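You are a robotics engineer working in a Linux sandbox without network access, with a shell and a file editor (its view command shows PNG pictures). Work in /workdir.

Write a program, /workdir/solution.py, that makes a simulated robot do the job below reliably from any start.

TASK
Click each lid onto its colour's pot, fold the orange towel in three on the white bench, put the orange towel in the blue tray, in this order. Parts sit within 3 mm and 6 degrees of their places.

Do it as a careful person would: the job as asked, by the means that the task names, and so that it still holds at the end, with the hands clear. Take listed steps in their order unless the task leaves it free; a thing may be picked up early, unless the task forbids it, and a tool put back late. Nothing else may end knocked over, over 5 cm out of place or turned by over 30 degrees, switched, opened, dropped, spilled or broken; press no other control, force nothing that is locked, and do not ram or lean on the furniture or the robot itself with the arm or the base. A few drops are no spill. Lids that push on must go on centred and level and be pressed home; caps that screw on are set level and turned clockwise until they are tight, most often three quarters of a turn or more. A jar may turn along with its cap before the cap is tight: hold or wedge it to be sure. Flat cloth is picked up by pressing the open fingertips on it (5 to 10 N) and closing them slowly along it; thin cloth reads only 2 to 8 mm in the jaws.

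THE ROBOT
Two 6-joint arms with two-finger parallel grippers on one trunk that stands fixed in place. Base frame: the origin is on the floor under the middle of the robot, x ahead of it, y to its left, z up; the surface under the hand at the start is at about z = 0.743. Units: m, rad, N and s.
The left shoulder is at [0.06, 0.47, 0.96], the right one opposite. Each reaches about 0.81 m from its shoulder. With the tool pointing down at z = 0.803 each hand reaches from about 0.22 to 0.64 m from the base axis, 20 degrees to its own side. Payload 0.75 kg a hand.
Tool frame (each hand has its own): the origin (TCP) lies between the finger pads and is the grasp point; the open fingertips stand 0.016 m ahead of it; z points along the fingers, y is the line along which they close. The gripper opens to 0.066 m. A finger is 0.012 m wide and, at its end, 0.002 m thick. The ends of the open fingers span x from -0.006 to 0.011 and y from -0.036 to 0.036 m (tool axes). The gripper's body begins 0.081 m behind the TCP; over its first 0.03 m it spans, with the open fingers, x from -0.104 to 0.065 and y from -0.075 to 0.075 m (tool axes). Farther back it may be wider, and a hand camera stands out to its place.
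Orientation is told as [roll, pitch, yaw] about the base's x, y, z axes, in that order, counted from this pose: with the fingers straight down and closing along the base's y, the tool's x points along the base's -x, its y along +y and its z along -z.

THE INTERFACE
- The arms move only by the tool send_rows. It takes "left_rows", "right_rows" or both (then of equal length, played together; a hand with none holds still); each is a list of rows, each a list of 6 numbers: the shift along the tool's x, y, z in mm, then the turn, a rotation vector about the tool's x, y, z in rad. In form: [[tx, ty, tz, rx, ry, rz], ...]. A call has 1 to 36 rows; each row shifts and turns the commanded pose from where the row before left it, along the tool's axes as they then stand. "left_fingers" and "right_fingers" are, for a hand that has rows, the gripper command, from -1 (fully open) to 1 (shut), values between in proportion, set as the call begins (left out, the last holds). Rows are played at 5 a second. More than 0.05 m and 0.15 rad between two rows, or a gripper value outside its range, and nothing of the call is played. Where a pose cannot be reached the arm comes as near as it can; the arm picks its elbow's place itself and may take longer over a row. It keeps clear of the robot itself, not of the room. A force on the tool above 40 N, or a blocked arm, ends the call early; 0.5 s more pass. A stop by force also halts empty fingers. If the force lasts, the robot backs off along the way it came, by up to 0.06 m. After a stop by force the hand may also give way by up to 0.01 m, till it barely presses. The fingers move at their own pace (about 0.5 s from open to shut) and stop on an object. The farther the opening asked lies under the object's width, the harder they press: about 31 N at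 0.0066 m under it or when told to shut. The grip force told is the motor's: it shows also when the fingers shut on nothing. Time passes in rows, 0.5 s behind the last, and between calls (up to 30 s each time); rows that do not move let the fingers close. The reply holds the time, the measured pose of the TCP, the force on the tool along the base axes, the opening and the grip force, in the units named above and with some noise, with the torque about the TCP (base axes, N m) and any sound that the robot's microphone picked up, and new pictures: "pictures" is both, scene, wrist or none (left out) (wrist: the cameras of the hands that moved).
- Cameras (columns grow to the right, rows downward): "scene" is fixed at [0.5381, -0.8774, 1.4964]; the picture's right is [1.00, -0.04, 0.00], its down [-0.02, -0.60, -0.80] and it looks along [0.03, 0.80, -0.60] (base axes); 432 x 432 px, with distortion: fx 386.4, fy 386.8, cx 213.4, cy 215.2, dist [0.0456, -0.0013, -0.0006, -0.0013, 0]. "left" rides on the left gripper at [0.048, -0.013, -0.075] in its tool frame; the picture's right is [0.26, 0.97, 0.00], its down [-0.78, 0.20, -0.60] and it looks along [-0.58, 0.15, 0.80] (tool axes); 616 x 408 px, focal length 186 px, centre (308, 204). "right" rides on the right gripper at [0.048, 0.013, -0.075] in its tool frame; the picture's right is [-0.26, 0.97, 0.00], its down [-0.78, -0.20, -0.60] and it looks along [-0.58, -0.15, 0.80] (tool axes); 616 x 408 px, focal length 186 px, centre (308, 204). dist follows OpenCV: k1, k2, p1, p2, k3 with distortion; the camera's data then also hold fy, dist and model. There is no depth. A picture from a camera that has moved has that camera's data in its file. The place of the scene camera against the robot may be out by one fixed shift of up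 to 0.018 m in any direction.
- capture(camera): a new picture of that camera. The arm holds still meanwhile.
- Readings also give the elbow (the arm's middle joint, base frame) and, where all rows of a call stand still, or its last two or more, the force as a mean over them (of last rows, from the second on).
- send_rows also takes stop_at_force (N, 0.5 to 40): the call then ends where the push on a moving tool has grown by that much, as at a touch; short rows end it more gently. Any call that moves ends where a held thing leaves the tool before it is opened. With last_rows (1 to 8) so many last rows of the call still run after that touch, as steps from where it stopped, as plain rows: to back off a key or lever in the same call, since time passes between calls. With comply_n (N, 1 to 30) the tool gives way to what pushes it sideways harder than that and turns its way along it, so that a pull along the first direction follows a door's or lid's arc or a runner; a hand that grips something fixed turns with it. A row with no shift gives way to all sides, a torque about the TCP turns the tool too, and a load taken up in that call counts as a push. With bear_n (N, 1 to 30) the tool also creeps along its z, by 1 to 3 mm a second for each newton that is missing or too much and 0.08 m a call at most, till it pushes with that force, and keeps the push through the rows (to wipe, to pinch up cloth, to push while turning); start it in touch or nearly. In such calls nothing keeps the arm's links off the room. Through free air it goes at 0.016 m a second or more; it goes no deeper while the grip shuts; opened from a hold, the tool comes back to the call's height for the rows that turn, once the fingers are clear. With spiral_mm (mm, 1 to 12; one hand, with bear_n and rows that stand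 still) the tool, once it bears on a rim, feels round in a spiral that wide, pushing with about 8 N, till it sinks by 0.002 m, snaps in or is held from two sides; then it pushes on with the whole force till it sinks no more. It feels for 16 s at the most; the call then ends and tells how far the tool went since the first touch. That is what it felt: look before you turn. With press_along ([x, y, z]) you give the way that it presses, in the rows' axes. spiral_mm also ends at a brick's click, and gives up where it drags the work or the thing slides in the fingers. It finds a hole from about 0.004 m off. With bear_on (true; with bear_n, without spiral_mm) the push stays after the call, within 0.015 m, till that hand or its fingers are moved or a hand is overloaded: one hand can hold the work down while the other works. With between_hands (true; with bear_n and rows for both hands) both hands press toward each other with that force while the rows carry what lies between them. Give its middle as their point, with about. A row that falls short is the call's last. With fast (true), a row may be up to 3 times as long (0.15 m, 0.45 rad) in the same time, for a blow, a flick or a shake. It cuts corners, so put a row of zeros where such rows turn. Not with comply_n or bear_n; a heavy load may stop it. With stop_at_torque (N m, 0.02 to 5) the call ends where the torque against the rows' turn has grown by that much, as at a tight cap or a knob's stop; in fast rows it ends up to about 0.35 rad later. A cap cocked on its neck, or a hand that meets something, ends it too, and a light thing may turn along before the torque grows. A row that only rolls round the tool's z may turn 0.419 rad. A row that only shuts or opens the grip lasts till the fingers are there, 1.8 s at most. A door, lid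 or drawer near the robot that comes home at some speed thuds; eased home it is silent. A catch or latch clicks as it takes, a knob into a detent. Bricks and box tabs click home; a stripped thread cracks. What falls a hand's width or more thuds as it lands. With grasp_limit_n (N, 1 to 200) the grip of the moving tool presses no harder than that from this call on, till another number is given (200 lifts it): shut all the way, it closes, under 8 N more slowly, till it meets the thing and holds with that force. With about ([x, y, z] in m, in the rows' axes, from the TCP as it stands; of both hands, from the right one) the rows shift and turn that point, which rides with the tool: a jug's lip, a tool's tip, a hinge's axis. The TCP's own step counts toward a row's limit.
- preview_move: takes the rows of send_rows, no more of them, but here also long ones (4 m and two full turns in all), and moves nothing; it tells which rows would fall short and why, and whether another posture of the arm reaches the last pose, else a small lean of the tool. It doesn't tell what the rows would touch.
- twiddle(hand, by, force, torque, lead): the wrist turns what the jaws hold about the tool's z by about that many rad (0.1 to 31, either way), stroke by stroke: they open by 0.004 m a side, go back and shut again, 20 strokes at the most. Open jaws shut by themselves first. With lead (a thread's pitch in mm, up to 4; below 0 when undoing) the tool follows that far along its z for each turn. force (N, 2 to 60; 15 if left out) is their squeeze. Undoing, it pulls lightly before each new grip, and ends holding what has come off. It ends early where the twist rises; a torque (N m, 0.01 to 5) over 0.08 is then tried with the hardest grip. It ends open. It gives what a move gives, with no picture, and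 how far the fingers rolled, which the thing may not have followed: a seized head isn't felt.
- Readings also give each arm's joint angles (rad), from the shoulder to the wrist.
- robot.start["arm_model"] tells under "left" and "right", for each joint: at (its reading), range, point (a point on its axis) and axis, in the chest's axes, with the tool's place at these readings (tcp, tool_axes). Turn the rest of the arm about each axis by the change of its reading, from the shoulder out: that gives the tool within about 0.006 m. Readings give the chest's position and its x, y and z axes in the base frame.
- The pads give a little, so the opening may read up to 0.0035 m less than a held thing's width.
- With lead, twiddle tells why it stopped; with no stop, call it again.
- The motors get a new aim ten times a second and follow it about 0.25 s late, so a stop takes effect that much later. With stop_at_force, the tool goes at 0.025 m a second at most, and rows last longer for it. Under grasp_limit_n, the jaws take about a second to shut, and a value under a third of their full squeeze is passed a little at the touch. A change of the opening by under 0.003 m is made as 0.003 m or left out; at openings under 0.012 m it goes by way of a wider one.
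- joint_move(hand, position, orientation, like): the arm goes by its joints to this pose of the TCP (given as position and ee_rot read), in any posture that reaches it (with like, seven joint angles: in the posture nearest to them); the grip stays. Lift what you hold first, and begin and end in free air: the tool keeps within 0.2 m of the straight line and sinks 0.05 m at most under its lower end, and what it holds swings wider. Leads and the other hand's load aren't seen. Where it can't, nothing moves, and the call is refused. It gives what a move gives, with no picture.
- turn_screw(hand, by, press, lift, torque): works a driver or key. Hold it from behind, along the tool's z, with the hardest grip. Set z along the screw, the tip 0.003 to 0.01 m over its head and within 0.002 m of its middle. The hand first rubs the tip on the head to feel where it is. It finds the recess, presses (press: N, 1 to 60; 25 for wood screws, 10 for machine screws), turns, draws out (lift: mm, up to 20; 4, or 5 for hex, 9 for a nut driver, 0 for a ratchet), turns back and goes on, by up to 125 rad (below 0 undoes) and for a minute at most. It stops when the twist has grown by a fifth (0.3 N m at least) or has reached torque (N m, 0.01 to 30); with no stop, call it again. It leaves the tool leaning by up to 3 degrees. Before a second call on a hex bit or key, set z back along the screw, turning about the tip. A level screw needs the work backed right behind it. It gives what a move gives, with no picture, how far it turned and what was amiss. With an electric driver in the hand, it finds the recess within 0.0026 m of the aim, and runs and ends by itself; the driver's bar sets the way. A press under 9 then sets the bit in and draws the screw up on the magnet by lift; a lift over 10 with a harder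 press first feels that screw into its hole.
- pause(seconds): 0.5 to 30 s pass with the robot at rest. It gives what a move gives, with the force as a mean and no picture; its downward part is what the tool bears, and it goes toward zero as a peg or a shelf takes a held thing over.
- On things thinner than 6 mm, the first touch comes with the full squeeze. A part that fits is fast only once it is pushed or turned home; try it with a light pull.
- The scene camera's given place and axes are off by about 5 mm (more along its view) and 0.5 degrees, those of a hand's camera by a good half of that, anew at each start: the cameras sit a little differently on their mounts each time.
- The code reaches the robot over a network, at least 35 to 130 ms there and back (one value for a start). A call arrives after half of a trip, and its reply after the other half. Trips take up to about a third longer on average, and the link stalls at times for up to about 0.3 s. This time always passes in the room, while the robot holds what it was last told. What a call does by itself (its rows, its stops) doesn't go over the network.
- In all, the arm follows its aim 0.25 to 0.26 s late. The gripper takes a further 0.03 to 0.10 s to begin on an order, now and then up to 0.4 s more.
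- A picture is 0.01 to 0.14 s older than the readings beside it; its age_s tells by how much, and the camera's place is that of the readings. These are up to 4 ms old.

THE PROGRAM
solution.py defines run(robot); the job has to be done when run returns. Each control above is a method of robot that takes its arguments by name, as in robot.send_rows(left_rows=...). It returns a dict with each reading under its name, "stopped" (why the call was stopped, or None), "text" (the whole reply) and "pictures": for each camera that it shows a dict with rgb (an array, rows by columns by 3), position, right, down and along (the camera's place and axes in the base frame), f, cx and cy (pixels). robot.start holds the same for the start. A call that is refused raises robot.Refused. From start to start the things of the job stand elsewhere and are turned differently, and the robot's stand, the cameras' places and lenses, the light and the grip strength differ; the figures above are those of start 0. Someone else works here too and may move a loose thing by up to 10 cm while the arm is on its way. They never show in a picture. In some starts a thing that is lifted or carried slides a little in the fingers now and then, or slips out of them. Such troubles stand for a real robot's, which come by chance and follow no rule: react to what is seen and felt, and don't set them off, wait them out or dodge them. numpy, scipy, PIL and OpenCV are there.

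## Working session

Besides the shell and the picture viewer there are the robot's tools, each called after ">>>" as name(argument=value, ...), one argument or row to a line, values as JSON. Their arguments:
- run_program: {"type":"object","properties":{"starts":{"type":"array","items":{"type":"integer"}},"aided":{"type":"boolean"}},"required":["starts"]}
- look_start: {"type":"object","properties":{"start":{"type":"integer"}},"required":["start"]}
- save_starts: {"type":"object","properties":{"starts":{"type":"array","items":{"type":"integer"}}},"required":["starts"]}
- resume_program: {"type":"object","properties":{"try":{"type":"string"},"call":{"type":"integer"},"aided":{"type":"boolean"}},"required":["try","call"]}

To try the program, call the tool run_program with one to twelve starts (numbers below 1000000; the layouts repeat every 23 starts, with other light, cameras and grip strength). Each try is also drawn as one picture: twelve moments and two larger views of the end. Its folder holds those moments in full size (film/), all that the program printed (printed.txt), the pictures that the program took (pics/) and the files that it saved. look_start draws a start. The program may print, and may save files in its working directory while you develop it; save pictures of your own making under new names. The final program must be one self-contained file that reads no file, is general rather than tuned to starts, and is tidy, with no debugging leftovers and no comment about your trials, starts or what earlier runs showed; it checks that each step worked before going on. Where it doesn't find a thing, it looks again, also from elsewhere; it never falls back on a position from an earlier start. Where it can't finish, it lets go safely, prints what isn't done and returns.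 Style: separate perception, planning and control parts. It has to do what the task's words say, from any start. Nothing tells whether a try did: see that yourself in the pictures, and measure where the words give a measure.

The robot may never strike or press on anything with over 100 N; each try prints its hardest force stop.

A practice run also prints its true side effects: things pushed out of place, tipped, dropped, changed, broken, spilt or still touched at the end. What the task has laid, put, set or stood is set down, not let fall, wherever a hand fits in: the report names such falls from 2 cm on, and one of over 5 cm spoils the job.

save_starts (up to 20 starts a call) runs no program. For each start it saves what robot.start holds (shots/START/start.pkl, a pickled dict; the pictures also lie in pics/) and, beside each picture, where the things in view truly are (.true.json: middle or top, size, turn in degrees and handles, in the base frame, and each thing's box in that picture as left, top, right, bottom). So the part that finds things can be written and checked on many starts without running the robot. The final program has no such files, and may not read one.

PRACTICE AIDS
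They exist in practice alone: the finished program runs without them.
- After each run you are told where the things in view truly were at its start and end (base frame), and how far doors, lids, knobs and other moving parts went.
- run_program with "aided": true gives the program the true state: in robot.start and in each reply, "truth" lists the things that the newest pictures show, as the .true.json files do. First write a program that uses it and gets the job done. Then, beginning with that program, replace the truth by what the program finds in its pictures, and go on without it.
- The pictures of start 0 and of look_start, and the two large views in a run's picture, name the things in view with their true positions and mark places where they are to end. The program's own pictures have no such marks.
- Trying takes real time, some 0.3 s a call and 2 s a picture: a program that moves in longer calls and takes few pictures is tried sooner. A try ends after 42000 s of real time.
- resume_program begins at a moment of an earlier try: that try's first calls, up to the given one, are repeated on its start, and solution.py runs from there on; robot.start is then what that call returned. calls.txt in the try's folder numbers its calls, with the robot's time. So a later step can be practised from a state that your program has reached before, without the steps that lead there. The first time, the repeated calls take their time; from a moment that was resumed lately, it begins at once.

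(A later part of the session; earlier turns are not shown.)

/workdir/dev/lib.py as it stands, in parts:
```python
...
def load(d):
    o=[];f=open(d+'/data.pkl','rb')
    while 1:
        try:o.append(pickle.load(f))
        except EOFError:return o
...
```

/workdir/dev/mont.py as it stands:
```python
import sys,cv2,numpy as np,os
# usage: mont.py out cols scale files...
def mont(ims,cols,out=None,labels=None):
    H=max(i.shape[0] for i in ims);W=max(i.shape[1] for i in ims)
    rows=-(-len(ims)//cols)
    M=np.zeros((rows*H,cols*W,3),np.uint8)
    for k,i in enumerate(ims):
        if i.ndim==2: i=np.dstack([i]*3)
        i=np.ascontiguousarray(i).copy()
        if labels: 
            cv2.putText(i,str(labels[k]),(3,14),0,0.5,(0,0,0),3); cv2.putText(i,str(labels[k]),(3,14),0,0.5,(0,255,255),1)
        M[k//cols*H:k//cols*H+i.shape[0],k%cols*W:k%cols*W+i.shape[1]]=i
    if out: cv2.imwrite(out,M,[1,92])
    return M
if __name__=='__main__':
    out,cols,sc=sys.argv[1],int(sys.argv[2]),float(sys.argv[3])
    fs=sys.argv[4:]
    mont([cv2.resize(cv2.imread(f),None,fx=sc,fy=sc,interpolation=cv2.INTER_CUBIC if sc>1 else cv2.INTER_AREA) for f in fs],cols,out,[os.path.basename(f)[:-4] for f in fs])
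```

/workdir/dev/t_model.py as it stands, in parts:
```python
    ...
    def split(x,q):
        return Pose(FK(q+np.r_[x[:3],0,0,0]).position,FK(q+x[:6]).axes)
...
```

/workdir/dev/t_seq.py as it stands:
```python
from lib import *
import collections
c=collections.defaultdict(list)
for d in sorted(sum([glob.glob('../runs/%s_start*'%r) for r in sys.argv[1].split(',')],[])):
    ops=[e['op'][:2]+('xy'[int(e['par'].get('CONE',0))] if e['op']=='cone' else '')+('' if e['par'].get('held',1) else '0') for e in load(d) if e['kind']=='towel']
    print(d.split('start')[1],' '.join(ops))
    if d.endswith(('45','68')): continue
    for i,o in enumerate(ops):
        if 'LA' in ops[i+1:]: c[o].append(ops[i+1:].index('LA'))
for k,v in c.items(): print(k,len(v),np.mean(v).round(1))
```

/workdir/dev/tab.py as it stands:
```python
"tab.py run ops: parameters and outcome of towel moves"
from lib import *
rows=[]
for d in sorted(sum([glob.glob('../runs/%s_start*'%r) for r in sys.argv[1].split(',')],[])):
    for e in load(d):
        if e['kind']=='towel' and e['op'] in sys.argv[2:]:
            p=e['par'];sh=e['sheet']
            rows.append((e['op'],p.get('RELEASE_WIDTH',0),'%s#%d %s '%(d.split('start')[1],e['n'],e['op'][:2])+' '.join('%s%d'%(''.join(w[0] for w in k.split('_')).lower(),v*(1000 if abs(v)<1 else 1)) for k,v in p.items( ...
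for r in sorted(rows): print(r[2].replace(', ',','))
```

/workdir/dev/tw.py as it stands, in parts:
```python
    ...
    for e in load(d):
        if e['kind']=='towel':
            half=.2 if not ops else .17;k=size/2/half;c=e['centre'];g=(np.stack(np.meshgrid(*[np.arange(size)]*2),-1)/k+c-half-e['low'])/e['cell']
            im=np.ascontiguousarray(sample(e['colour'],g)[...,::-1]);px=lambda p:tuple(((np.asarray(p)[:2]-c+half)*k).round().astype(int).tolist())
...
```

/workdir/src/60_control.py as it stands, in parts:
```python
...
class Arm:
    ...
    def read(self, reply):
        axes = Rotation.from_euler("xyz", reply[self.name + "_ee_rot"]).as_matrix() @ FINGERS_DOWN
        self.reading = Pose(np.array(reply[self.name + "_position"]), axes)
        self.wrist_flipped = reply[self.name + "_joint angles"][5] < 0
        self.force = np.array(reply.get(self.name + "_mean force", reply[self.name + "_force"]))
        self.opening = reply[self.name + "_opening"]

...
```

>>> run_program(
  starts=[137,46,102,112,113,115,116,117,118,119,120,122],
  aided=true,
)

```text
start 137: the program ran to its end; ended at 1912 s after 878 calls; force stops 0; side effects: none; picture: runs/032_start137/film.png
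truly, at the start (base frame, m): paint pot block middle [0.526, 0.763, 0.759], turned 160.0 degrees; purple pot lid middle [0.262, 0.604, 0.74], turned -96.0 degrees; green pot lid middle [0.304, 0.9, 0.74], turned 125.0 degrees; yellow pot lid middle [0.334, 0.625, 0.74], turned -86.0 degrees; red pot lid middle [0.533, 0.561, 0.74], turned 170.0 degrees; blue pot lid middle [0.327, 0.807, 0.74], turned -20.0 degrees; orange towel middle [0.497, 0.308, 0.751], its own corners [[0.411, 0.38, 0.733], [0.558, 0.379, 0.733], [0.567, 0.301, 0.733], [0.437, 0.186, 0.733]], 26% lying open; white bench top [0.547, 0.371, 0.732], turned -88.0 degrees; blue tray top [0.44, -0.002, 0.736], turned -88.0 degrees; blue tray middle [0.44, -0.002, 0.749], turned -88.0 degrees
truly, at the end (base frame, m): paint pot block middle [0.529, 0.765, 0.759], turned 160.0 degrees; purple pot lid middle [0.562, 0.694, 0.781], turned -106.0 degrees; green pot lid middle [0.458, 0.732, 0.781], turned 94.0 degrees; yellow pot lid middle [0.6, 0.798, 0.781], turned -19.0 degrees; red pot lid middle [0.496, 0.835, 0.781], turned -161.0 degrees; blue pot lid middle [0.529, 0.765, 0.781], turned -44.0 degrees; orange towel middle [0.392, 0.192, 0.739], its own corners [[0.419, 0.318, 0.735], [0.401, 0.129, 0.765], [0.235, 0.089, 0.745], [0.252, 0.329, 0.733]], 53% lying open; white bench top [0.547, 0.371, 0.732], turned -88.0 degrees; blue tray top [0.444, 0.0, 0.736], turned -89.0 degrees; yellow t-shirt middle [0.51, -0.734, 0.734], its own corners (two of the hem, then the upper outer ends) [[0.273, -0.576, 0.734], [0.284, -0.909, 0.734], [0.633, -0.983, 0.735], [0.617, -0.478, 0.735]], the middle of its top edge [0.713, -0.728, 0.733], 100% lying open
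Not done: fold the towel in three and put it in the tray (the towel could not be folded).

start 46: the program ran to its end; ended at 1902 s after 832 calls; force stops 1, the hardest at 40 N; side effects: none; picture: runs/032_start46/film.png
truly, at the start (base frame, m): paint pot block middle [0.593, 0.523, 0.757], turned -75.0 degrees; purple pot lid middle [0.416, 0.462, 0.738], turned -50.0 degrees; green pot lid middle [0.327, 0.465, 0.738], turned -26.0 degrees; yellow pot lid middle [0.294, 0.317, 0.738], turned -70.0 degrees; red pot lid middle [0.44, 0.262, 0.738], turned -49.0 degrees; blue pot lid middle [0.326, 0.645, 0.738], turned -100.0 degrees; orange towel middle [0.41, 0.078, 0.751], its own corners [[0.346, 0.13, 0.731], [0.428, 0.164, 0.757], [0.502, 0.103, 0.731], [0.349, -0.019, 0.731]], 22% lying open; white bench top [0.574, 0.157, 0.73], turned -89.0 degrees; blue tray top [0.46, -0.215, 0.734], turned -89.0 degrees; blue tray middle [0.46, -0.215, 0.748], turned -89.0 degrees
truly, at the end (base frame, m): paint pot block middle [0.593, 0.523, 0.757], turned -74.0 degrees; purple pot lid middle [0.632, 0.59, 0.779], turned -38.0 degrees; green pot lid middle [0.661, 0.485, 0.779], turned 22.0 degrees; yellow pot lid middle [0.526, 0.561, 0.779], turned -25.0 degrees; red pot lid middle [0.555, 0.455, 0.779], turned -25.0 degrees; blue pot lid middle [0.593, 0.523, 0.779], turned -127.0 degrees; orange towel middle [0.486, 0.142, 0.735], its own corners [[0.31, -0.013, 0.731], [0.298, 0.263, 0.741], [0.564, 0.195, 0.746], [0.602, 0.021, 0.752]], 83% lying open; white bench top [0.574, 0.157, 0.73], turned -89.0 degrees; blue tray top [0.46, -0.217, 0.734], turned -89.0 degrees; blue tray middle [0.46, -0.217, 0.748], turned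 -89.0 degrees
Not done: fold the towel in three and put it in the tray (the towel could not be folded).

start 102: the program ran to its end; ended at 1870 s after 859 calls; force stops 0; side effects: none; picture: runs/032_start102/film.png
truly, at the start (base frame, m): paint pot block middle [0.61, 0.273, 0.757], turned -174.0 degrees; purple pot lid middle [0.315, 0.451, 0.738], turned 136.0 degrees; green pot lid middle [0.437, 0.494, 0.738], turned -144.0 degrees; yellow pot lid middle [0.318, 0.134, 0.738], turned -15.0 degrees; red pot lid middle [0.41, 0.238, 0.738], turned 157.0 degrees; blue pot lid middle [0.291, 0.295, 0.738], turned 137.0 degrees; orange towel middle [0.462, -0.019, 0.75], its own corners [[0.37, -0.014, 0.731], [0.481, 0.078, 0.731], [0.536, 0.016, 0.731], [0.443, -0.166, 0.733]], 28% lying open; white bench top [0.571, 0.039, 0.73], turned -92.0 degrees; blue tray top [0.435, -0.326, 0.734], turned -92.0 degrees; blue tray middle [0.435, -0.326, 0.748], turned -92.0 degrees
truly, at the end (base frame, m): paint pot block middle [0.62, 0.27, 0.757], turned -174.0 degrees; purple pot lid middle [0.68, 0.221, 0.78], turned 61.0 degrees; green pot lid middle [0.571, 0.209, 0.78], turned -177.0 degrees; yellow pot lid middle [0.669, 0.33, 0.78], turned 25.0 degrees; red pot lid middle [0.559, 0.318, 0.78], turned 174.0 degrees; blue pot lid middle [0.62, 0.27, 0.78], turned 155.0 degrees; orange towel middle [0.55, -0.029, 0.734], its own corners [[0.384, -0.162, 0.735], [0.42, 0.122, 0.731], [0.56, 0.118, 0.736], [0.547, -0.153, 0.734]], 66% lying open; white bench top [0.571, 0.039, 0.73], turned -92.0 degrees; blue tray top [0.435, -0.326, 0.734], turned -92.0 degrees; blue tray middle [0.435, -0.326, 0.748], turned -92.0 degrees
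Not done: fold the towel in three and put it in the tray (the towel could not be folded).

start 112: the program ran to its end; ended at 1962 s after 862 calls; force stops 0; side effects: none; picture: runs/032_start112/film.png
truly, at the start (base frame, m): paint pot block middle [0.645, 0.388, 0.775], turned -6.0 degrees; purple pot lid middle [0.294, 0.403, 0.756], turned -120.0 degrees; green pot lid middle [0.351, 0.296, 0.756], turned -63.0 degrees; yellow pot lid middle [0.286, 0.191, 0.756], turned 69.0 degrees; red pot lid middle [0.497, 0.164, 0.756], turned 40.0 degrees; blue pot lid middle [0.448, 0.502, 0.756], turned -178.0 degrees; orange towel middle [0.409, 0.006, 0.766], its own corners [[0.313, 0.03, 0.748], [0.443, 0.102, 0.748], [0.494, 0.029, 0.748], [0.366, -0.137, 0.75]], 29% lying open; white bench top [0.568, 0.061, 0.748], turned -91.0 degrees; blue tray top [0.444, -0.307, 0.752], turned -91.0 degrees; blue tray middle [0.444, -0.307, 0.765], turned -91.0 degrees
truly, at the end (base frame, m): paint pot block middle [0.651, 0.387, 0.775], turned -6.0 degrees; purple pot lid middle [0.602, 0.447, 0.797], turned -106.0 degrees; green pot lid middle [0.711, 0.436, 0.797], turned -79.0 degrees; yellow pot lid middle [0.591, 0.338, 0.797], turned 105.0 degrees; red pot lid middle [0.7, 0.327, 0.797], turned 66.0 degrees; blue pot lid middle [0.651, 0.387, 0.797], turned 170.0 degrees; orange towel middle [0.373, 0.131, 0.756], its own corners [[0.413, -0.085, 0.748], [0.324, 0.095, 0.748], [0.443, 0.35, 0.76], [0.371, 0.207, 0.748]], 42% lying open; white bench top [0.568, 0.061, 0.748], turned -91.0 degrees; blue tray top [0.444, -0.307, 0.752], turned -91.0 degrees; blue tray middle [0.444, -0.307, 0.765], turned -91.0 degrees
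Not done: fold the towel in three and put it in the tray (the towel could not be folded).

start 113: the program ran to its end; ended at 1830 s after 826 calls; force stops 0; side effects: none; picture: runs/032_start113/film.png
truly, at the start (base frame, m): paint pot block middle [0.472, 0.354, 0.77], turned 14.0 degrees; purple pot lid middle [0.289, 0.206, 0.751], turned 35.0 degrees; green pot lid middle [0.395, 0.54, 0.751], turned 0.0 degrees; yellow pot lid middle [0.332, 0.079, 0.751], turned 151.0 degrees; red pot lid middle [0.556, 0.105, 0.751], turned 86.0 degrees; blue pot lid middle [0.303, 0.348, 0.751], turned -86.0 degrees; orange towel middle [0.484, 0.031, 0.762], its own corners [[0.389, 0.053, 0.744], [0.529, 0.119, 0.744], [0.569, 0.04, 0.744], [0.459, -0.105, 0.749]], 28% lying open; white bench top [0.581, 0.003, 0.743], turned -93.0 degrees; blue tray top [0.442, -0.36, 0.747], turned -93.0 degrees
truly, at the end (base frame, m): paint pot block middle [0.472, 0.355, 0.77], turned 14.0 degrees; purple pot lid middle [0.406, 0.395, 0.793], turned 72.0 degrees; green pot lid middle [0.513, 0.422, 0.793], turned -92.0 degrees; yellow pot lid middle [0.432, 0.288, 0.793], turned -180.0 degrees; red pot lid middle [0.539, 0.315, 0.793], turned 104.0 degrees; blue pot lid middle [0.472, 0.355, 0.793], turned -73.0 degrees; orange towel middle [0.433, 0.007, 0.747], its own corners [[0.446, 0.153, 0.747], [0.432, -0.113, 0.767], [0.278, -0.135, 0.754], [0.304, 0.127, 0.754]], 68% lying open; white bench top [0.581, 0.003, 0.743], turned -93.0 degrees; blue tray top [0.442, -0.365, 0.747], turned -93.0 degrees; blue tray middle [0.442, -0.365, 0.761], turned -93.0 degrees
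Not done: fold the towel in three and put it in the tray (the towel could not be folded).

start 115: the program ran to its end; ended at 1863 s after 835 calls; force stops 0; side effects: none; picture: runs/032_start115/film.png
truly, at the start (base frame, m): paint pot block middle [0.593, 0.523, 0.773], turned -75.0 degrees; purple pot lid middle [0.416, 0.462, 0.754], turned -50.0 degrees; green pot lid middle [0.327, 0.465, 0.754], turned -26.0 degrees; yellow pot lid middle [0.294, 0.317, 0.754], turned -70.0 degrees; red pot lid middle [0.44, 0.262, 0.754], turned -49.0 degrees; blue pot lid middle [0.326, 0.645, 0.754], turned -100.0 degrees; orange towel middle [0.41, 0.078, 0.767], its own corners [[0.346, 0.13, 0.747], [0.428, 0.164, 0.773], [0.502, 0.103, 0.747], [0.349, -0.019, 0.747]], 22% lying open; white bench top [0.574, 0.157, 0.746], turned -89.0 degrees; blue tray top [0.46, -0.215, 0.75], turned -89.0 degrees; blue tray middle [0.46, -0.215, 0.764], turned -89.0 degrees
truly, at the end (base frame, m): paint pot block middle [0.597, 0.525, 0.773], turned -77.0 degrees; purple pot lid middle [0.638, 0.591, 0.795], turned -37.0 degrees; green pot lid middle [0.663, 0.484, 0.795], turned -23.0 degrees; yellow pot lid middle [0.531, 0.566, 0.795], turned -30.0 degrees; red pot lid middle [0.556, 0.459, 0.795], turned -26.0 degrees; blue pot lid middle [0.597, 0.525, 0.795], turned -128.0 degrees; orange towel middle [0.56, 0.169, 0.754], its own corners [[0.537, 0.177, 0.749], [0.599, 0.032, 0.766], [0.412, 0.063, 0.747], [0.45, 0.334, 0.764]], 56% lying open; white bench top [0.574, 0.157, 0.746], turned -89.0 degrees; blue tray top [0.46, -0.216, 0.75], turned -89.0 degrees; blue tray middle [0.46, -0.216, 0.764], turned -89.0 degrees
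Not done: fold the towel in three and put it in the tray (the towel could not be folded).

start 116: the program ran to its end; ended at 1814 s after 815 calls; force stops 0; side effects: none; picture: runs/032_start116/film.png
truly, at the start (base frame, m): paint pot block middle [0.583, 0.497, 0.768], turned 120.0 degrees; purple pot lid middle [0.535, 0.299, 0.749], turned -33.0 degrees; green pot lid middle [0.413, 0.479, 0.749], turned 127.0 degrees; yellow pot lid middle [0.374, 0.105, 0.749], turned 80.0 degrees; red pot lid middle [0.375, 0.264, 0.749], turned 160.0 degrees; blue pot lid middle [0.318, 0.378, 0.749], turned 107.0 degrees; orange towel middle [0.507, 0.032, 0.761], its own corners [[0.406, 0.058, 0.742], [0.479, 0.111, 0.769], [0.579, 0.072, 0.742], [0.485, -0.117, 0.743]], 25% lying open; white bench top [0.602, 0.08, 0.741], turned -88.0 degrees; blue tray top [0.494, -0.294, 0.745], turned -88.0 degrees; blue tray middle [0.494, -0.294, 0.759], turned -88.0 degrees
truly, at the end (base frame, m): paint pot block middle [0.588, 0.497, 0.768], turned 119.0 degrees; purple pot lid middle [0.567, 0.422, 0.79], turned -18.0 degrees; green pot lid middle [0.513, 0.518, 0.79], turned 132.0 degrees; yellow pot lid middle [0.663, 0.476, 0.79], turned 131.0 degrees; red pot lid middle [0.609, 0.572, 0.79], turned -156.0 degrees; blue pot lid middle [0.588, 0.497, 0.79], turned 124.0 degrees; orange towel middle [0.481, -0.296, 0.751], its own corners [[0.619, -0.221, 0.762], [0.35, -0.3, 0.767], [0.333, -0.352, 0.751], [0.609, -0.313, 0.748]], 36% lying open; white bench top [0.602, 0.08, 0.741], turned -88.0 degrees; blue tray top [0.494, -0.294, 0.745], turned -88.0 degrees; blue tray middle [0.494, -0.294, 0.759], turned -88.0 degrees
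Not done: fold the towel in three and put it in the tray (the towel could not be laid in the tray).

start 117: the program ran to its end; ended at 1847 s after 822 calls; force stops 0; side effects: none; picture: runs/032_start117/film.png
truly, at the start (base frame, m): paint pot block middle [0.54, 0.274, 0.776], turned -91.0 degrees; purple pot lid middle [0.508, 0.126, 0.757], turned -103.0 degrees; green pot lid middle [0.362, 0.265, 0.757], turned 30.0 degrees; yellow pot lid middle [0.417, 0.475, 0.757], turned 159.0 degrees; red pot lid middle [0.33, 0.155, 0.757], turned 84.0 degrees; blue pot lid middle [0.35, 0.382, 0.757], turned 164.0 degrees; orange towel middle [0.487, -0.022, 0.766], its own corners [[0.399, 0.019, 0.749], [0.537, 0.068, 0.749], [0.558, 0.0, 0.749], [0.423, -0.143, 0.75]], 27% lying open; white bench top [0.572, 0.022, 0.749], turned -94.0 degrees; blue tray top [0.426, -0.339, 0.753], turned -94.0 degrees; blue tray middle [0.426, -0.339, 0.766], turned -94.0 degrees
truly, at the end (base frame, m): paint pot block middle [0.541, 0.274, 0.776], turned -91.0 degrees; purple pot lid middle [0.597, 0.328, 0.798], turned -80.0 degrees; green pot lid middle [0.595, 0.218, 0.798], turned 29.0 degrees; yellow pot lid middle [0.487, 0.33, 0.798], turned 140.0 degrees; red pot lid middle [0.485, 0.22, 0.798], turned 101.0 degrees; blue pot lid middle [0.541, 0.274, 0.798], turned 175.0 degrees; orange towel middle [0.344, -0.088, 0.755], its own corners [[0.374, -0.243, 0.749], [0.356, 0.03, 0.759], [0.335, 0.058, 0.756], [0.373, -0.201, 0.768]], 33% lying open; white bench top [0.572, 0.022, 0.749], turned -94.0 degrees; blue tray top [0.423, -0.362, 0.753], turned -93.0 degrees; blue tray middle [0.423, -0.362, 0.766], turned -93.0 degrees
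Not done: fold the towel in three and put it in the tray (the towel could not be folded).

start 118: the program ran to its end; ended at 1870 s after 862 calls; force stops 0; side effects: none; picture: runs/032_start118/film.png
truly, at the start (base frame, m): paint pot block middle [0.644, 0.385, 0.77], turned -5.0 degrees; purple pot lid middle [0.312, 0.243, 0.751], turned 24.0 degrees; green pot lid middle [0.449, 0.458, 0.751], turned 62.0 degrees; yellow pot lid middle [0.355, 0.417, 0.751], turned -38.0 degrees; red pot lid middle [0.467, 0.259, 0.751], turned 123.0 degrees; blue pot lid middle [0.371, 0.56, 0.751], turned -52.0 degrees; orange towel middle [0.475, 0.085, 0.761], its own corners [[0.387, 0.092, 0.744], [0.488, 0.17, 0.778], [0.559, 0.129, 0.744], [0.499, -0.05, 0.745]], 28% lying open; white bench top [0.573, 0.055, 0.743], turned -91.0 degrees; blue tray top [0.449, -0.314, 0.747], turned -91.0 degrees
truly, at the end (base frame, m): paint pot block middle [0.661, 0.382, 0.77], turned -5.0 degrees; purple pot lid middle [0.611, 0.442, 0.792], turned 66.0 degrees; green pot lid middle [0.721, 0.433, 0.792], turned 21.0 degrees; yellow pot lid middle [0.602, 0.332, 0.792], turned -28.0 degrees; red pot lid middle [0.712, 0.323, 0.792], turned 168.0 degrees; blue pot lid middle [0.661, 0.382, 0.792], turned -75.0 degrees; orange towel middle [0.418, 0.026, 0.76], its own corners [[0.506, -0.016, 0.744], [0.353, 0.001, 0.759], [0.346, 0.066, 0.744], [0.525, 0.073, 0.76]], 23% lying open; white bench top [0.573, 0.055, 0.743], turned -91.0 degrees; blue tray top [0.449, -0.316, 0.747], turned -90.0 degrees; blue tray middle [0.449, -0.316, 0.76], turned -90.0 degrees
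Not done: fold the towel in three and put it in the tray (the towel could not be folded).

start 119: the program ran to its end; ended at 1809 s after 828 calls; force stops 0; side effects: none; picture: runs/032_start119/film.png
truly, at the start (base frame, m): paint pot block middle [0.74, 0.383, 0.763], turned 101.0 degrees; purple pot lid middle [0.364, 0.132, 0.744], turned 177.0 degrees; green pot lid middle [0.468, 0.438, 0.744], turned -175.0 degrees; yellow pot lid middle [0.578, 0.199, 0.744], turned -101.0 degrees; red pot lid middle [0.462, 0.213, 0.744], turned -174.0 degrees; blue pot lid middle [0.475, 0.345, 0.744], turned -57.0 degrees; orange towel middle [0.525, -0.005, 0.756], its own corners [[0.447, 0.044, 0.737], [0.526, 0.08, 0.765], [0.601, 0.005, 0.737], [0.458, -0.093, 0.748]], 25% lying open; white bench top [0.595, 0.03, 0.736], turned -94.0 degrees; blue tray top [0.451, -0.331, 0.74], turned -94.0 degrees
truly, at the end (base frame, m): paint pot block middle [0.751, 0.387, 0.763], turned 104.0 degrees; purple pot lid middle [0.711, 0.32, 0.786], turned -103.0 degrees; green pot lid middle [0.684, 0.426, 0.786], turned -171.0 degrees; yellow pot lid middle [0.818, 0.347, 0.786], turned -83.0 degrees; red pot lid middle [0.79, 0.454, 0.786], turned -144.0 degrees; blue pot lid middle [0.751, 0.387, 0.786], turned -32.0 degrees; orange towel middle [0.484, 0.001, 0.742], its own corners [[0.467, -0.14, 0.747], [0.442, 0.132, 0.739], [0.554, 0.128, 0.741], [0.526, -0.122, 0.756]], 37% lying open; white bench top [0.595, 0.03, 0.736], turned -94.0 degrees; blue tray top [0.451, -0.331, 0.74], turned -94.0 degrees; blue tray middle [0.451, -0.331, 0.754], turned -94.0 degrees
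Not done: fold the towel in three and put it in the tray (the towel could not be laid in the tray).

start 120: the program ran to its end; ended at 1874 s after 862 calls; force stops 0; side effects: none; picture: runs/032_start120/film.png
truly, at the start (base frame, m): paint pot block middle [0.616, 0.425, 0.759], turned 161.0 degrees; purple pot lid middle [0.556, 0.174, 0.74], turned 98.0 degrees; green pot lid middle [0.42, 0.333, 0.74], turned 150.0 degrees; yellow pot lid middle [0.309, 0.142, 0.74], turned -116.0 degrees; red pot lid middle [0.433, 0.142, 0.74], turned 125.0 degrees; blue pot lid middle [0.399, 0.439, 0.74], turned 117.0 degrees; orange towel middle [0.412, -0.048, 0.752], its own corners [[0.332, 0.0, 0.733], [0.48, 0.038, 0.733], [0.513, -0.063, 0.733], [0.364, -0.192, 0.734]], 28% lying open; white bench top [0.57, 0.001, 0.732], turned -97.0 degrees; blue tray top [0.407, -0.352, 0.736], turned -97.0 degrees; blue tray middle [0.407, -0.352, 0.75], turned -97.0 degrees
truly, at the end (base frame, m): paint pot block middle [0.622, 0.426, 0.759], turned 159.0 degrees; purple pot lid middle [0.654, 0.355, 0.781], turned 116.0 degrees; green pot lid middle [0.551, 0.394, 0.781], turned 174.0 degrees; yellow pot lid middle [0.692, 0.458, 0.781], turned -61.0 degrees; red pot lid middle [0.59, 0.497, 0.781], turned 168.0 degrees; blue pot lid middle [0.622, 0.426, 0.781], turned 122.0 degrees; orange towel middle [0.464, 0.028, 0.735], its own corners [[0.246, -0.08, 0.735], [0.308, 0.199, 0.733], [0.648, 0.118, 0.733], [0.618, -0.136, 0.75]], 96% lying open; white bench top [0.57, 0.001, 0.732], turned -97.0 degrees; blue tray top [0.407, -0.352, 0.736], turned -97.0 degrees; blue tray middle [0.407, -0.352, 0.75], turned -97.0 degrees
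Not done: fold the towel in three and put it in the tray (the towel could not be folded).

start 122: the program ran to its end; ended at 1781 s after 845 calls; force stops 0; side effects: none; picture: runs/032_start122/film.png
truly, at the start (base frame, m): paint pot block middle [0.717, 0.225, 0.765], turned -129.0 degrees; purple pot lid middle [0.37, 0.072, 0.746], turned 36.0 degrees; green pot lid middle [0.421, 0.551, 0.746], turned 118.0 degrees; yellow pot lid middle [0.544, 0.143, 0.746], turned -178.0 degrees; red pot lid middle [0.528, 0.332, 0.746], turned -169.0 degrees; blue pot lid middle [0.433, 0.431, 0.746], turned -3.0 degrees; orange towel middle [0.559, -0.036, 0.759], its own corners [[0.465, 0.013, 0.744], [0.552, 0.047, 0.767], [0.608, 0.005, 0.739], [0.517, -0.164, 0.739]], 24% lying open; white bench top [0.605, 0.013, 0.738], turned -97.0 degrees; blue tray top [0.441, -0.34, 0.742], turned -97.0 degrees; blue tray middle [0.441, -0.34, 0.756], turned -97.0 degrees
truly, at the end (base frame, m): paint pot block middle [0.72, 0.221, 0.765], turned -139.0 degrees; purple pot lid middle [0.798, 0.216, 0.787], turned 91.0 degrees; green pot lid middle [0.715, 0.144, 0.787], turned 23.0 degrees; yellow pot lid middle [0.725, 0.299, 0.787], turned -172.0 degrees; red pot lid middle [0.642, 0.227, 0.787], turned 167.0 degrees; blue pot lid middle [0.72, 0.221, 0.788], turned -20.0 degrees; orange towel middle [0.658, -0.013, 0.759], its own corners [[0.614, 0.099, 0.747], [0.533, -0.045, 0.739], [0.643, -0.045, 0.748], [0.704, -0.054, 0.759]], 23% lying open; white bench top [0.605, 0.013, 0.738], turned -97.0 degrees; blue tray top [0.441, -0.341, 0.742], turned -97.0 degrees; blue tray middle [0.441, -0.341, 0.756], turned -97.0 degrees
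Not done: fold the towel in three and put it in the tray (the towel could not be folded).
```

```bash
cd /workdir; cd dev; cat > t_fold.py <<'E'
from lib import *
import collections
F=collections.defaultdict(list);L=collections.defaultdict(list);M=collections.defaultdict(list);offs=[];tds=[]
for d in sorted(sum([glob.glob('../runs/%s_start*'%r) for r in sys.argv[1].split(',')],[])):
    s=d.split('start')[1];chk={int(l.split()[0][1:]):l.split()[-1]=='True' for l in open(d+'/log.txt') if 'CHECK' in l}
    for e in load(d):
        if e['kind']!='towel' or e['op'] not in('fold','LAY'): continue
        p=e['par'];key=tuple(round(v*(1000 if abs(v)<.5 else 1)) for k,v in p.items() if k.isupper())
        if 'held' not in p: continue
        offs+=p.get('off',[]);tds+=p.get('td',[])
        M[key[:1]]+=[o>.5 for o in p['op']] if not p['held'] else [1,1]
        if not p['held']: continue
        sh=e['sheet'];loc=e['loc']*1000
        if not len(loc): continue
        if sh['along']@e['u']<0: loc[:,:2]*=-1
        if e['op']=='fold':
            short=[round(sh['length']*500-loc[np.sign(loc[:,1])==k,0].max()) if (np.sign(loc[:,1])==k).any() else 99 for k in(-1,1)]
            F[key].append('%s#%d%s %d %d/%d'%(s,e['n'],'+' if chk.get(e['n']) else '-',sh['length']*1000,*short))
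        else: L[key].append('%s%d/%d'%('+' if chk.get(e['n']) else '-',sh['length']*1000,e['rag']*1000))
for k in sorted(F): print(k,sum('+' in x for x in F[k]),'of',len(F[k]),'; '.join(F[k]))
for k in sorted(L): print(k,' '.join(L[k]))
print({k:(len(v)-sum(v),len(v)) for k,v in M.items()},np.percentile(offs,[2,16,50,84,98]),np.percentile(tds,[5,50,95],axis=0).T)
E
python t_fold.py 032; python t_seq.py 032 | head -12
```

```text
(0, 50) 5 of 7 115#411+ 123 2/25; 117#436- 123 34/33; 118#285+ 123 -1/-15; 119#465+ 132 -9/30; 120#714+ 128 10/-8; 120#787+ 123 12/-3; 137#322- 108 7/30
(0, 70) 9 of 10 102#220+ 118 -6/-13; 102#708+ 123 24/8; 113#602+ 124 4/-3; 116#210+ 127 10/0; 116#654+ 136 30/11; 117#343+ 132 20/11; 118#384+ 136 27/-1; 120#556+ 121 9/-4; 137#757- 119 31/-1; 46#416+ 133 8/13
(3, 50) 4 of 4 112#269+ 126 3/-4; 120#218+ 122 6/-12; 120#347+ 135 9/1; 46#757+ 125 18/3
(3, 70) 6 of 8 102#478+ 130 -2/16; 117#811- 115 30/63; 118#484- 123 10/10; 119#326+ 123 6/6; 119#632+ 123 6/20; 120#446+ 121 -11/-8; 122#383+ 127 -6/14; 46#638+ 125 26/6
(6, 50) 5 of 10 102#563+ 124 13/7; 113#267+ 126 20/8; 115#329- 115 55/33; 115#763- 108 9/16; 116#784+ 123 -3/12; 117#235- 114 30/43; 117#564- 119 17/56; 118#582+ 128 22/17; 122#560- 116 15/15; 122#812+ 137 7/6
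(6, 70) 9 of 10 102#294+ 124 0/10; 102#393+ 122 2/1; 112#675+ 121 -2/8; 112#758+ 117 6/14; 113#391+ 120 4/12; 113#703+ 128 -3/6; 116#424- 117 44/25; 118#832+ 123 1/44; 137#516+ 118 8/-13; 46#291+ 122 13/27
(0, 50) +265/11 -268/19 -247/24 +253/13 +244/14 -248/21 +254/16 -269/30 +249/8 +255/16 -269/21 +252/16 -251/24 -251/19 +264/6 +252/16 +261/12
(0, 70) +250/13 -249/24 -255/28 +257/13 +267/11 +250/14
(3, 50) -250/19 -249/26 -268/27 -250/24 +257/7 +259/17 -250/19 +258/18 -266/31 -260/20 +266/10 +252/16 +248/15 -269/25 +268/14 +269/16 -264/23
(3, 70) +250/13 +250/14 -249/21 -251/26 -285/21 +252/15 +252/16 +265/12 +258/10 +269/10 -247/31 +268/17 +253/16 +260/11 -254/25 +261/10 +266/8
(6, 50) +267/18 -252/39 +263/13 +264/17 -274/23 +267/14 -252/19 +259/12 -268/22 +249/17 -261/21 -246/35 +256/13
(6, 70) +249/16 +250/16 -255/23 +268/13 +269/5 -268/19 -250/21 +254/8 -252/19 +260/10 +251/14 +265/16 +247/16 +247/12 +253/10
{(3,): (10, 110), (0,): (15, 110), (6,): (5, 106)} [-4.25 -2.5  -0.5   1.5   6.75] [[-2.  2.  5.]
 [-4.  0.  3.]
 [-7. -3. -2.]]
102 st he LA fo he LA LA fo st sh he0 he LA fo st sh he LA fo st sh he LA fo st sh he cox he he LA LA fo cox cox cox cox cox cox cox cox cox
112 st he LA0 LA LA fo st sh he cox he LA he LA he LA cox he he di he LA cox cox he LA LA LA LA LA fo st sh he LA fo cox cox cox di LA cox
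113 st he LA0 LA0 LA LA fo0 fo he cox cox di he0 he LA fo st sh cox cox cox he LA cox he cox LA LA fo st0 st0 he he LA fo st sh he cox cox he he
115 st he0 he cox cox cox di he LA0 LA fo cox he he LA fo st sh cox sh he sh he he sh cox cox sh he sh cox he cox sh he LA LA fo cox cox cox cox
116 st he LA fo st sh he sh cox he cox he sh cox di he LA fo cox cox cox sh he cox di he cox di he he LA fo0 fo st cox cox he LA fo0 fo0 fo st0
117 st he LA0 LA fo cox cox cox cox he LA fo he sh cox he LA fo cox cox cox di he LA fo0 fo cox he cox cox he LA cox di sh he LA cox he LA fo0 fo
118 st he LA0 LA0 LA LA fo st cox cox he LA fo st sh he LA LA fo cox cox he LA LA fo st sh cox sh cox he cox di he he he he LA LA LA fo st
119 st cox sh cox sh he LA LA fo0 fo st sh he0 he cox he LA LA fo he cox he cox0 cox cox sh he LA fo0 fo he cox he he sh he sh he he he LA fo0
120 st he LA fo st sh sh he cox he LA fo st sh cox he LA fo he cox cox he LA0 LA fo st cox cox he LA LA LA LA fo he LA LA fo he he he he
122 st sh he LA0 LA0 sh LA0 LA0 LA LA0 LA0 LA fo st sh he cox cox cox sh he LA fo0 fo cox0 cox cox he he LA fo0 fo0 fo0 fo cox sh cox di he LA fo st
137 st sh he sh0 he he he LA0 LA fo cox sh he cox cox sh sh cox he he LA fo st sh cox cox cox di he sh he LA LA he LA fo cox sh he sh he LA
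46 st he sh he cox sh he LA fo st sh he sh cox he LA fo cox cox he cox cox he cox cox sh cox di he LA fo st sh he LA fo0 LA fo he cox cox he
```

```bash
cd /workdir/dev; python tab.py 032 LAY fold | grep -E "^(122|116|119|113)#" | grep -E " h0" | cut -d'>' -f1 | cut -c1-120; python tab.py 032 stow | sed 's/offNone//' | cut -c1-100; python tw.py 032 190 7 stow
```

```text
113#180 LA pi6 s50 off[-0.5,-1.0] td[[5,3,-3],[2,-3,-2]] h0 t[0,12] o[2.2,0.0] z[26,24] 
113#195 LA pi6 s50 off[2.0,1.5] td[[3,0,-3],[3,-1,-3]] h0 t[0,12] o[2.2,0.0] z[25,26] 
122#239 LA pi3 s50 off[-2.0,-1.0] td[[5,2,-3],[4,-2,-3]] h0 t[0,12] o[2.6,0.0] z[23,25] 
122#254 LA pi0 s50 off[-2.5,-1.0] td[[5,2,-2],[3,-1,-3]] h0 t[0,12] o[2.2,0.0] z[24,24] 
122#283 LA pi0 s70 off[-1.0,-2.0] td[[2,4,-2],[1,-1,-3]] h0 t[0,12] o[1.6,0.0] z[26,25] 
122#298 LA pi0 s70 off[-0.5,-1.0] td[[3,2,-2],[2,-3,-3]] h0 t[0,12] o[2.0,0.0] z[29,26] 
122#331 LA pi3 s70 off[-1.5,-2.0] td[[2,3,-4],[3,-2,-1]] h0 t[12,0] o[2.1,0.0] z[26,25] 
122#347 LA pi0 s70 off[-2.5,-3.0] td[[3,2,-2],[4,-1,-3]] h0 t[0,12] o[1.9,0.0] z[26,27] 
113#249 fo pi0 s70 off[1.5,1.5] td[[2,0,-3],[1,0,-2]] h0 t[0,12] o[0.0,1.9] z[27,25] 
116#636 fo pi0 s70 off[1.0,-1.0] td[[1,-2,-3],[7,-3,-5]] h0 t[0,12] o[2.4,0.0] z[22,26] 
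116#749 fo pi3 s50 off[0.0,1.0] td[[3,3,-3],[5,0,-4]] h0 t[0,12] o[0.0,9.9] z[25,25] 
116#766 fo pi3 s50 off[-1.5,-1.5] td[[3,4,-3],[8,-3,-5]] h0 t[0,12] o[0.3,0.0] z[23,24] 
119#308 fo pi0 s50 off[-3.5,-0.5] td[[5,2,-2],[3,0,-4]] h0 t[0,12] o[1.6,0.0] z[23,22] 
119#614 fo pi6 s70 off[-3.5,-0.5] td[[4,2,-3],[1,-5,-5]] h0 t[0,12] o[1.9,0.0] z[24,19] 
119#813 fo pi0 s50 off[-3.0,0.0] td[[7,4,-3],[5,-5,-5]] h0 t[0,12] o[1.8,0.0] z[26,25] 
122#542 fo pi0 s70 off[-1.0,-1.5] td[[4,4,-2],[1,-2,-3]] h0 t[0,12] o[1.9,0.0] z[25,23] 
122#665 fo pi0 s70 off[1.5,-3.5] td[[3,0,-2],[0,-2,-3]] h0 t[0,12] o[1.7,0.0] z[24,24] 
122#682 fo pi0 s70 off[0.5,-3.0] td[[4,1,-2],[3,-2,-3]] h0 t[0,12] o[1.7,0.0] z[24,24] 
122#699 fo pi0 s70 off[-1.0,-2.5] td[[3,4,-2],[5,-2,-3]] h0 t[0,12] o[1.7,0.0] z[24,23] 
102#312 st   td[[3,-1,-4]] h[11.2] t[0] o[11.4] z[19] > 127x285 r9 top37
102#411 st   td[[3,-1,-4]] h[3.3] t[0] o[2.9] z[20] > 124x282 r9 top31
102#496 st   td[[0,-2,-4]] h[3.7] t[0] o[3.7] z[22] > 135x295 r9 top28
102#581 st   td[[1,1,-4]] h[3.7] t[0] o[3.7] z[20] > 133x289 r13 top32
112#288 st   td[[2,0,-4]] h[3.4] t[0] o[3.0] z[20] > 128x295 r21 top43
112#694 st   td[[2,-1,-4]] h[7.6] t[0] o[4.2] z[22] > 130x295 r12 top31
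113#411 st   td[[0,-2,-4]] h[3.1] t[0] o[3.1] z[20] > 115x295 r25 top53
113#617 st   td[[2,-2,-4]] h0 t[0] o[2.5] z[29] > 124x287 r9 top26
113#631 st   td[[4,-2,-4]] h0 t[0] o[2.5] z[30] > 125x285 r9 top28
113#723 st   td[[3,-1,-4]] h[4.3] t[0] o[4.0] z[21] > 125x284 r12 top41
115#430 st   td[[-1,1,-10]] h[10.2] t[24] o[4.0] z[22] > 124x275 r14 top32
116#228 st   td[[0,1,-5]] h[4.2] t[18] o[3.6] z[20] > 128x293 r13 top31
116#672 st   td[[-2,-2,-4]] h[11.1] t[12] o[3.3] z[22] > 134x261 r29 top53
116#800 st   td[[2,-2,-4]] h0 t[0] o[2.7] z[29] > 124x292 r6 top31
118#305 st   td[[3,-3,-6]] h[3.1] t[0] o[2.9] z[19] > 128x280 r23 top44
118#404 st   td[[5,-1,-7]] h[3.6] t[0] o[3.4] z[22] > 135x276 r19 top44
118#603 st   td[[1,-1,-7]] h[5.3] t[0] o[4.3] z[20] > 134x283 r11 top28
118#851 st   td[[1,-1,-6]] h[3.6] t[0] o[3.1] z[21] > 138x286 r17 top34
119#344 st   td[[3,-3,-3]] h[2.9] t[0] o[2.9] z[20] > 126x286 r9 top28
120#238 st   td[[2,-1,-3]] h[3.4] t[0] o[3.2] z[20] > 138x291 r21 top41
120#367 st   td[[1,-2,-3]] h[3.2] t[0] o[3.2] z[21] > 147x279 r16 top34
120#577 st   td[[1,0,-3]] h[4.0] t[0] o[3.8] z[23] > 130x281 r15 top43
122#402 st   td[[2,-3,-4]] h[3.7] t[0] o[3.8] z[20] > 133x278 r15 top38
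122#833 st   td[[5,-1,-4]] h[8.0] t[0] o[7.1] z[19] > 131x289 r42 top42
137#535 st   td[[0,1,-4]] h[3.7] t[30] o[3.3] z[18] > 148x279 r30 top52
46#309 st   td[[-3,1,-9]] h[4.8] t[30] o[3.8] z[19] > 127x284 r11 top38
46#656 st   td[[-1,4,-8]] h[8.0] t[24] o[7.0] z[21] > 124x291 r12 top49
```

View /workdir/view/a.jpg

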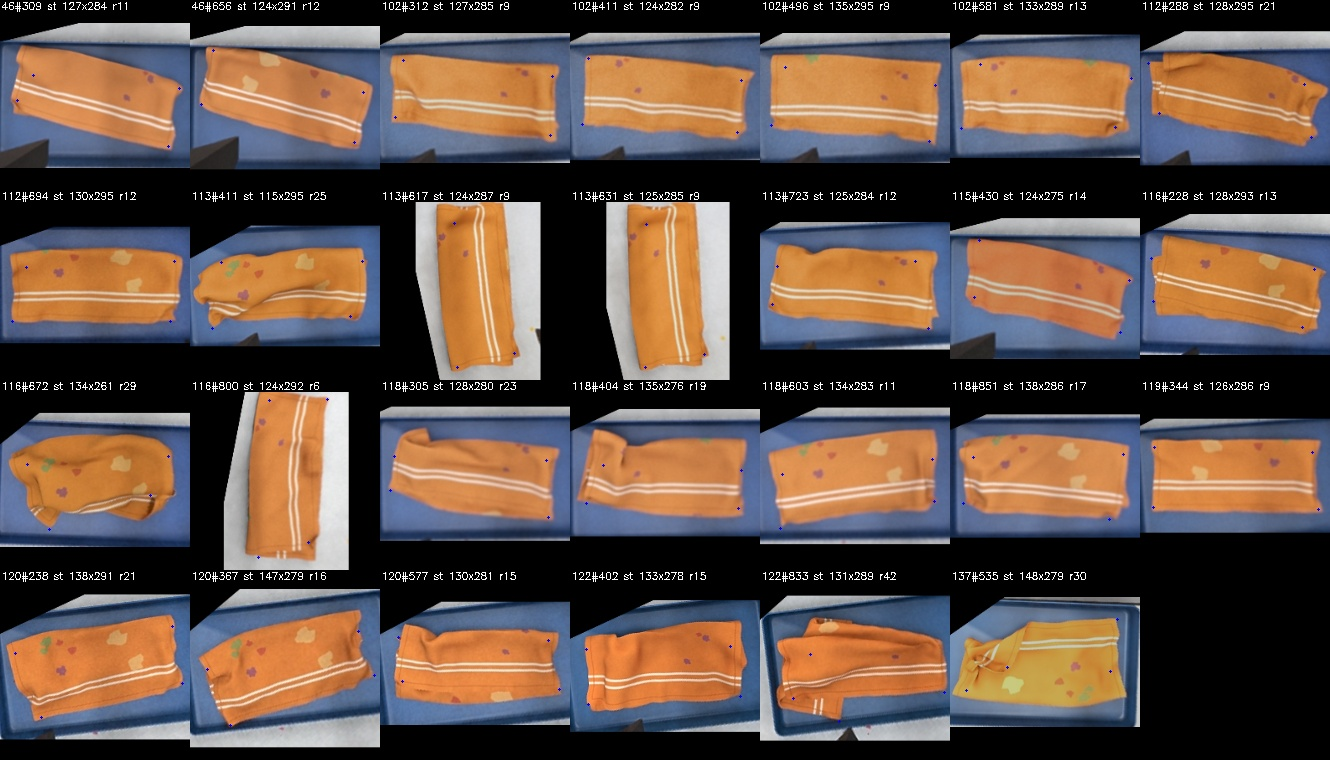

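```bash
cd /workdir/dev; cat > t_miss.py <<'E'
from lib import *
import collections
M=collections.defaultdict(list)
for d in sorted(sum([glob.glob('../runs/%s_start*'%r) for r in sys.argv[1].split(',')],[])):
    for e in load(d):
        if e['kind']!='towel' or 'held' not in e['par'] or 'op' not in e['par']: continue
        p=e['par'];k='edge' if e['op'] in('LAY','fold') or 'off' in p else 'corner' if e['op'] in('hem','cone','diag') else 'mid'
        for t,o in zip(p['tilt'],p['held'] or p['op']): M[k,round(p.get('PINCH_INSET',.006)*1000) if k=='edge' else 0,min(t//12*12,36)].append(o<.6)
for k in sorted(M): print(k,sum(M[k]),'/',len(M[k]),end=' | ')
E
python t_miss.py 027,028,032; python - <<'E'
import re
s=open('tw.py').read()
s=s.replace("        if e['kind']=='towel':","        if e['n']<int(os.environ.get('FROM',0)) or e['n']>int(os.environ.get('TO',9999)) or e['kind']=='pinch' and not ims: continue\n        if e['kind']=='towel':").replace("half=.2 if","half=.25 if")
open('tw.py','w').write(s)
E
FROM=700 python tw.py 032 190 6 102 117
```

```text
('corner', 0, 0) 6 / 381 | ('corner', 0, 12) 4 / 121 | ('corner', 0, 24) 3 / 98 | ('corner', 0, 36) 3 / 58 | ('edge', 0, 0) 2 / 57 | ('edge', 0, 12) 11 / 46 | ('edge', 0, 24) 2 / 15 | ('edge', 0, 36) 0 / 4 | ('edge', 3, 0) 3 / 62 | ('edge', 3, 12) 7 / 53 | ('edge', 3, 24) 0 / 3 | ('edge', 3, 36) 0 / 4 | ('edge', 6, 0) 12 / 222 | ('edge', 6, 12) 6 / 113 | ('edge', 6, 24) 3 / 45 | ('edge', 6, 36) 0 / 10 | ('mid', 0, 0) 4 / 109 | ('mid', 0, 12) 0 / 7 | ('mid', 0, 24) 0 / 15 | ('mid', 0, 36) 0 / 7 | 
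```

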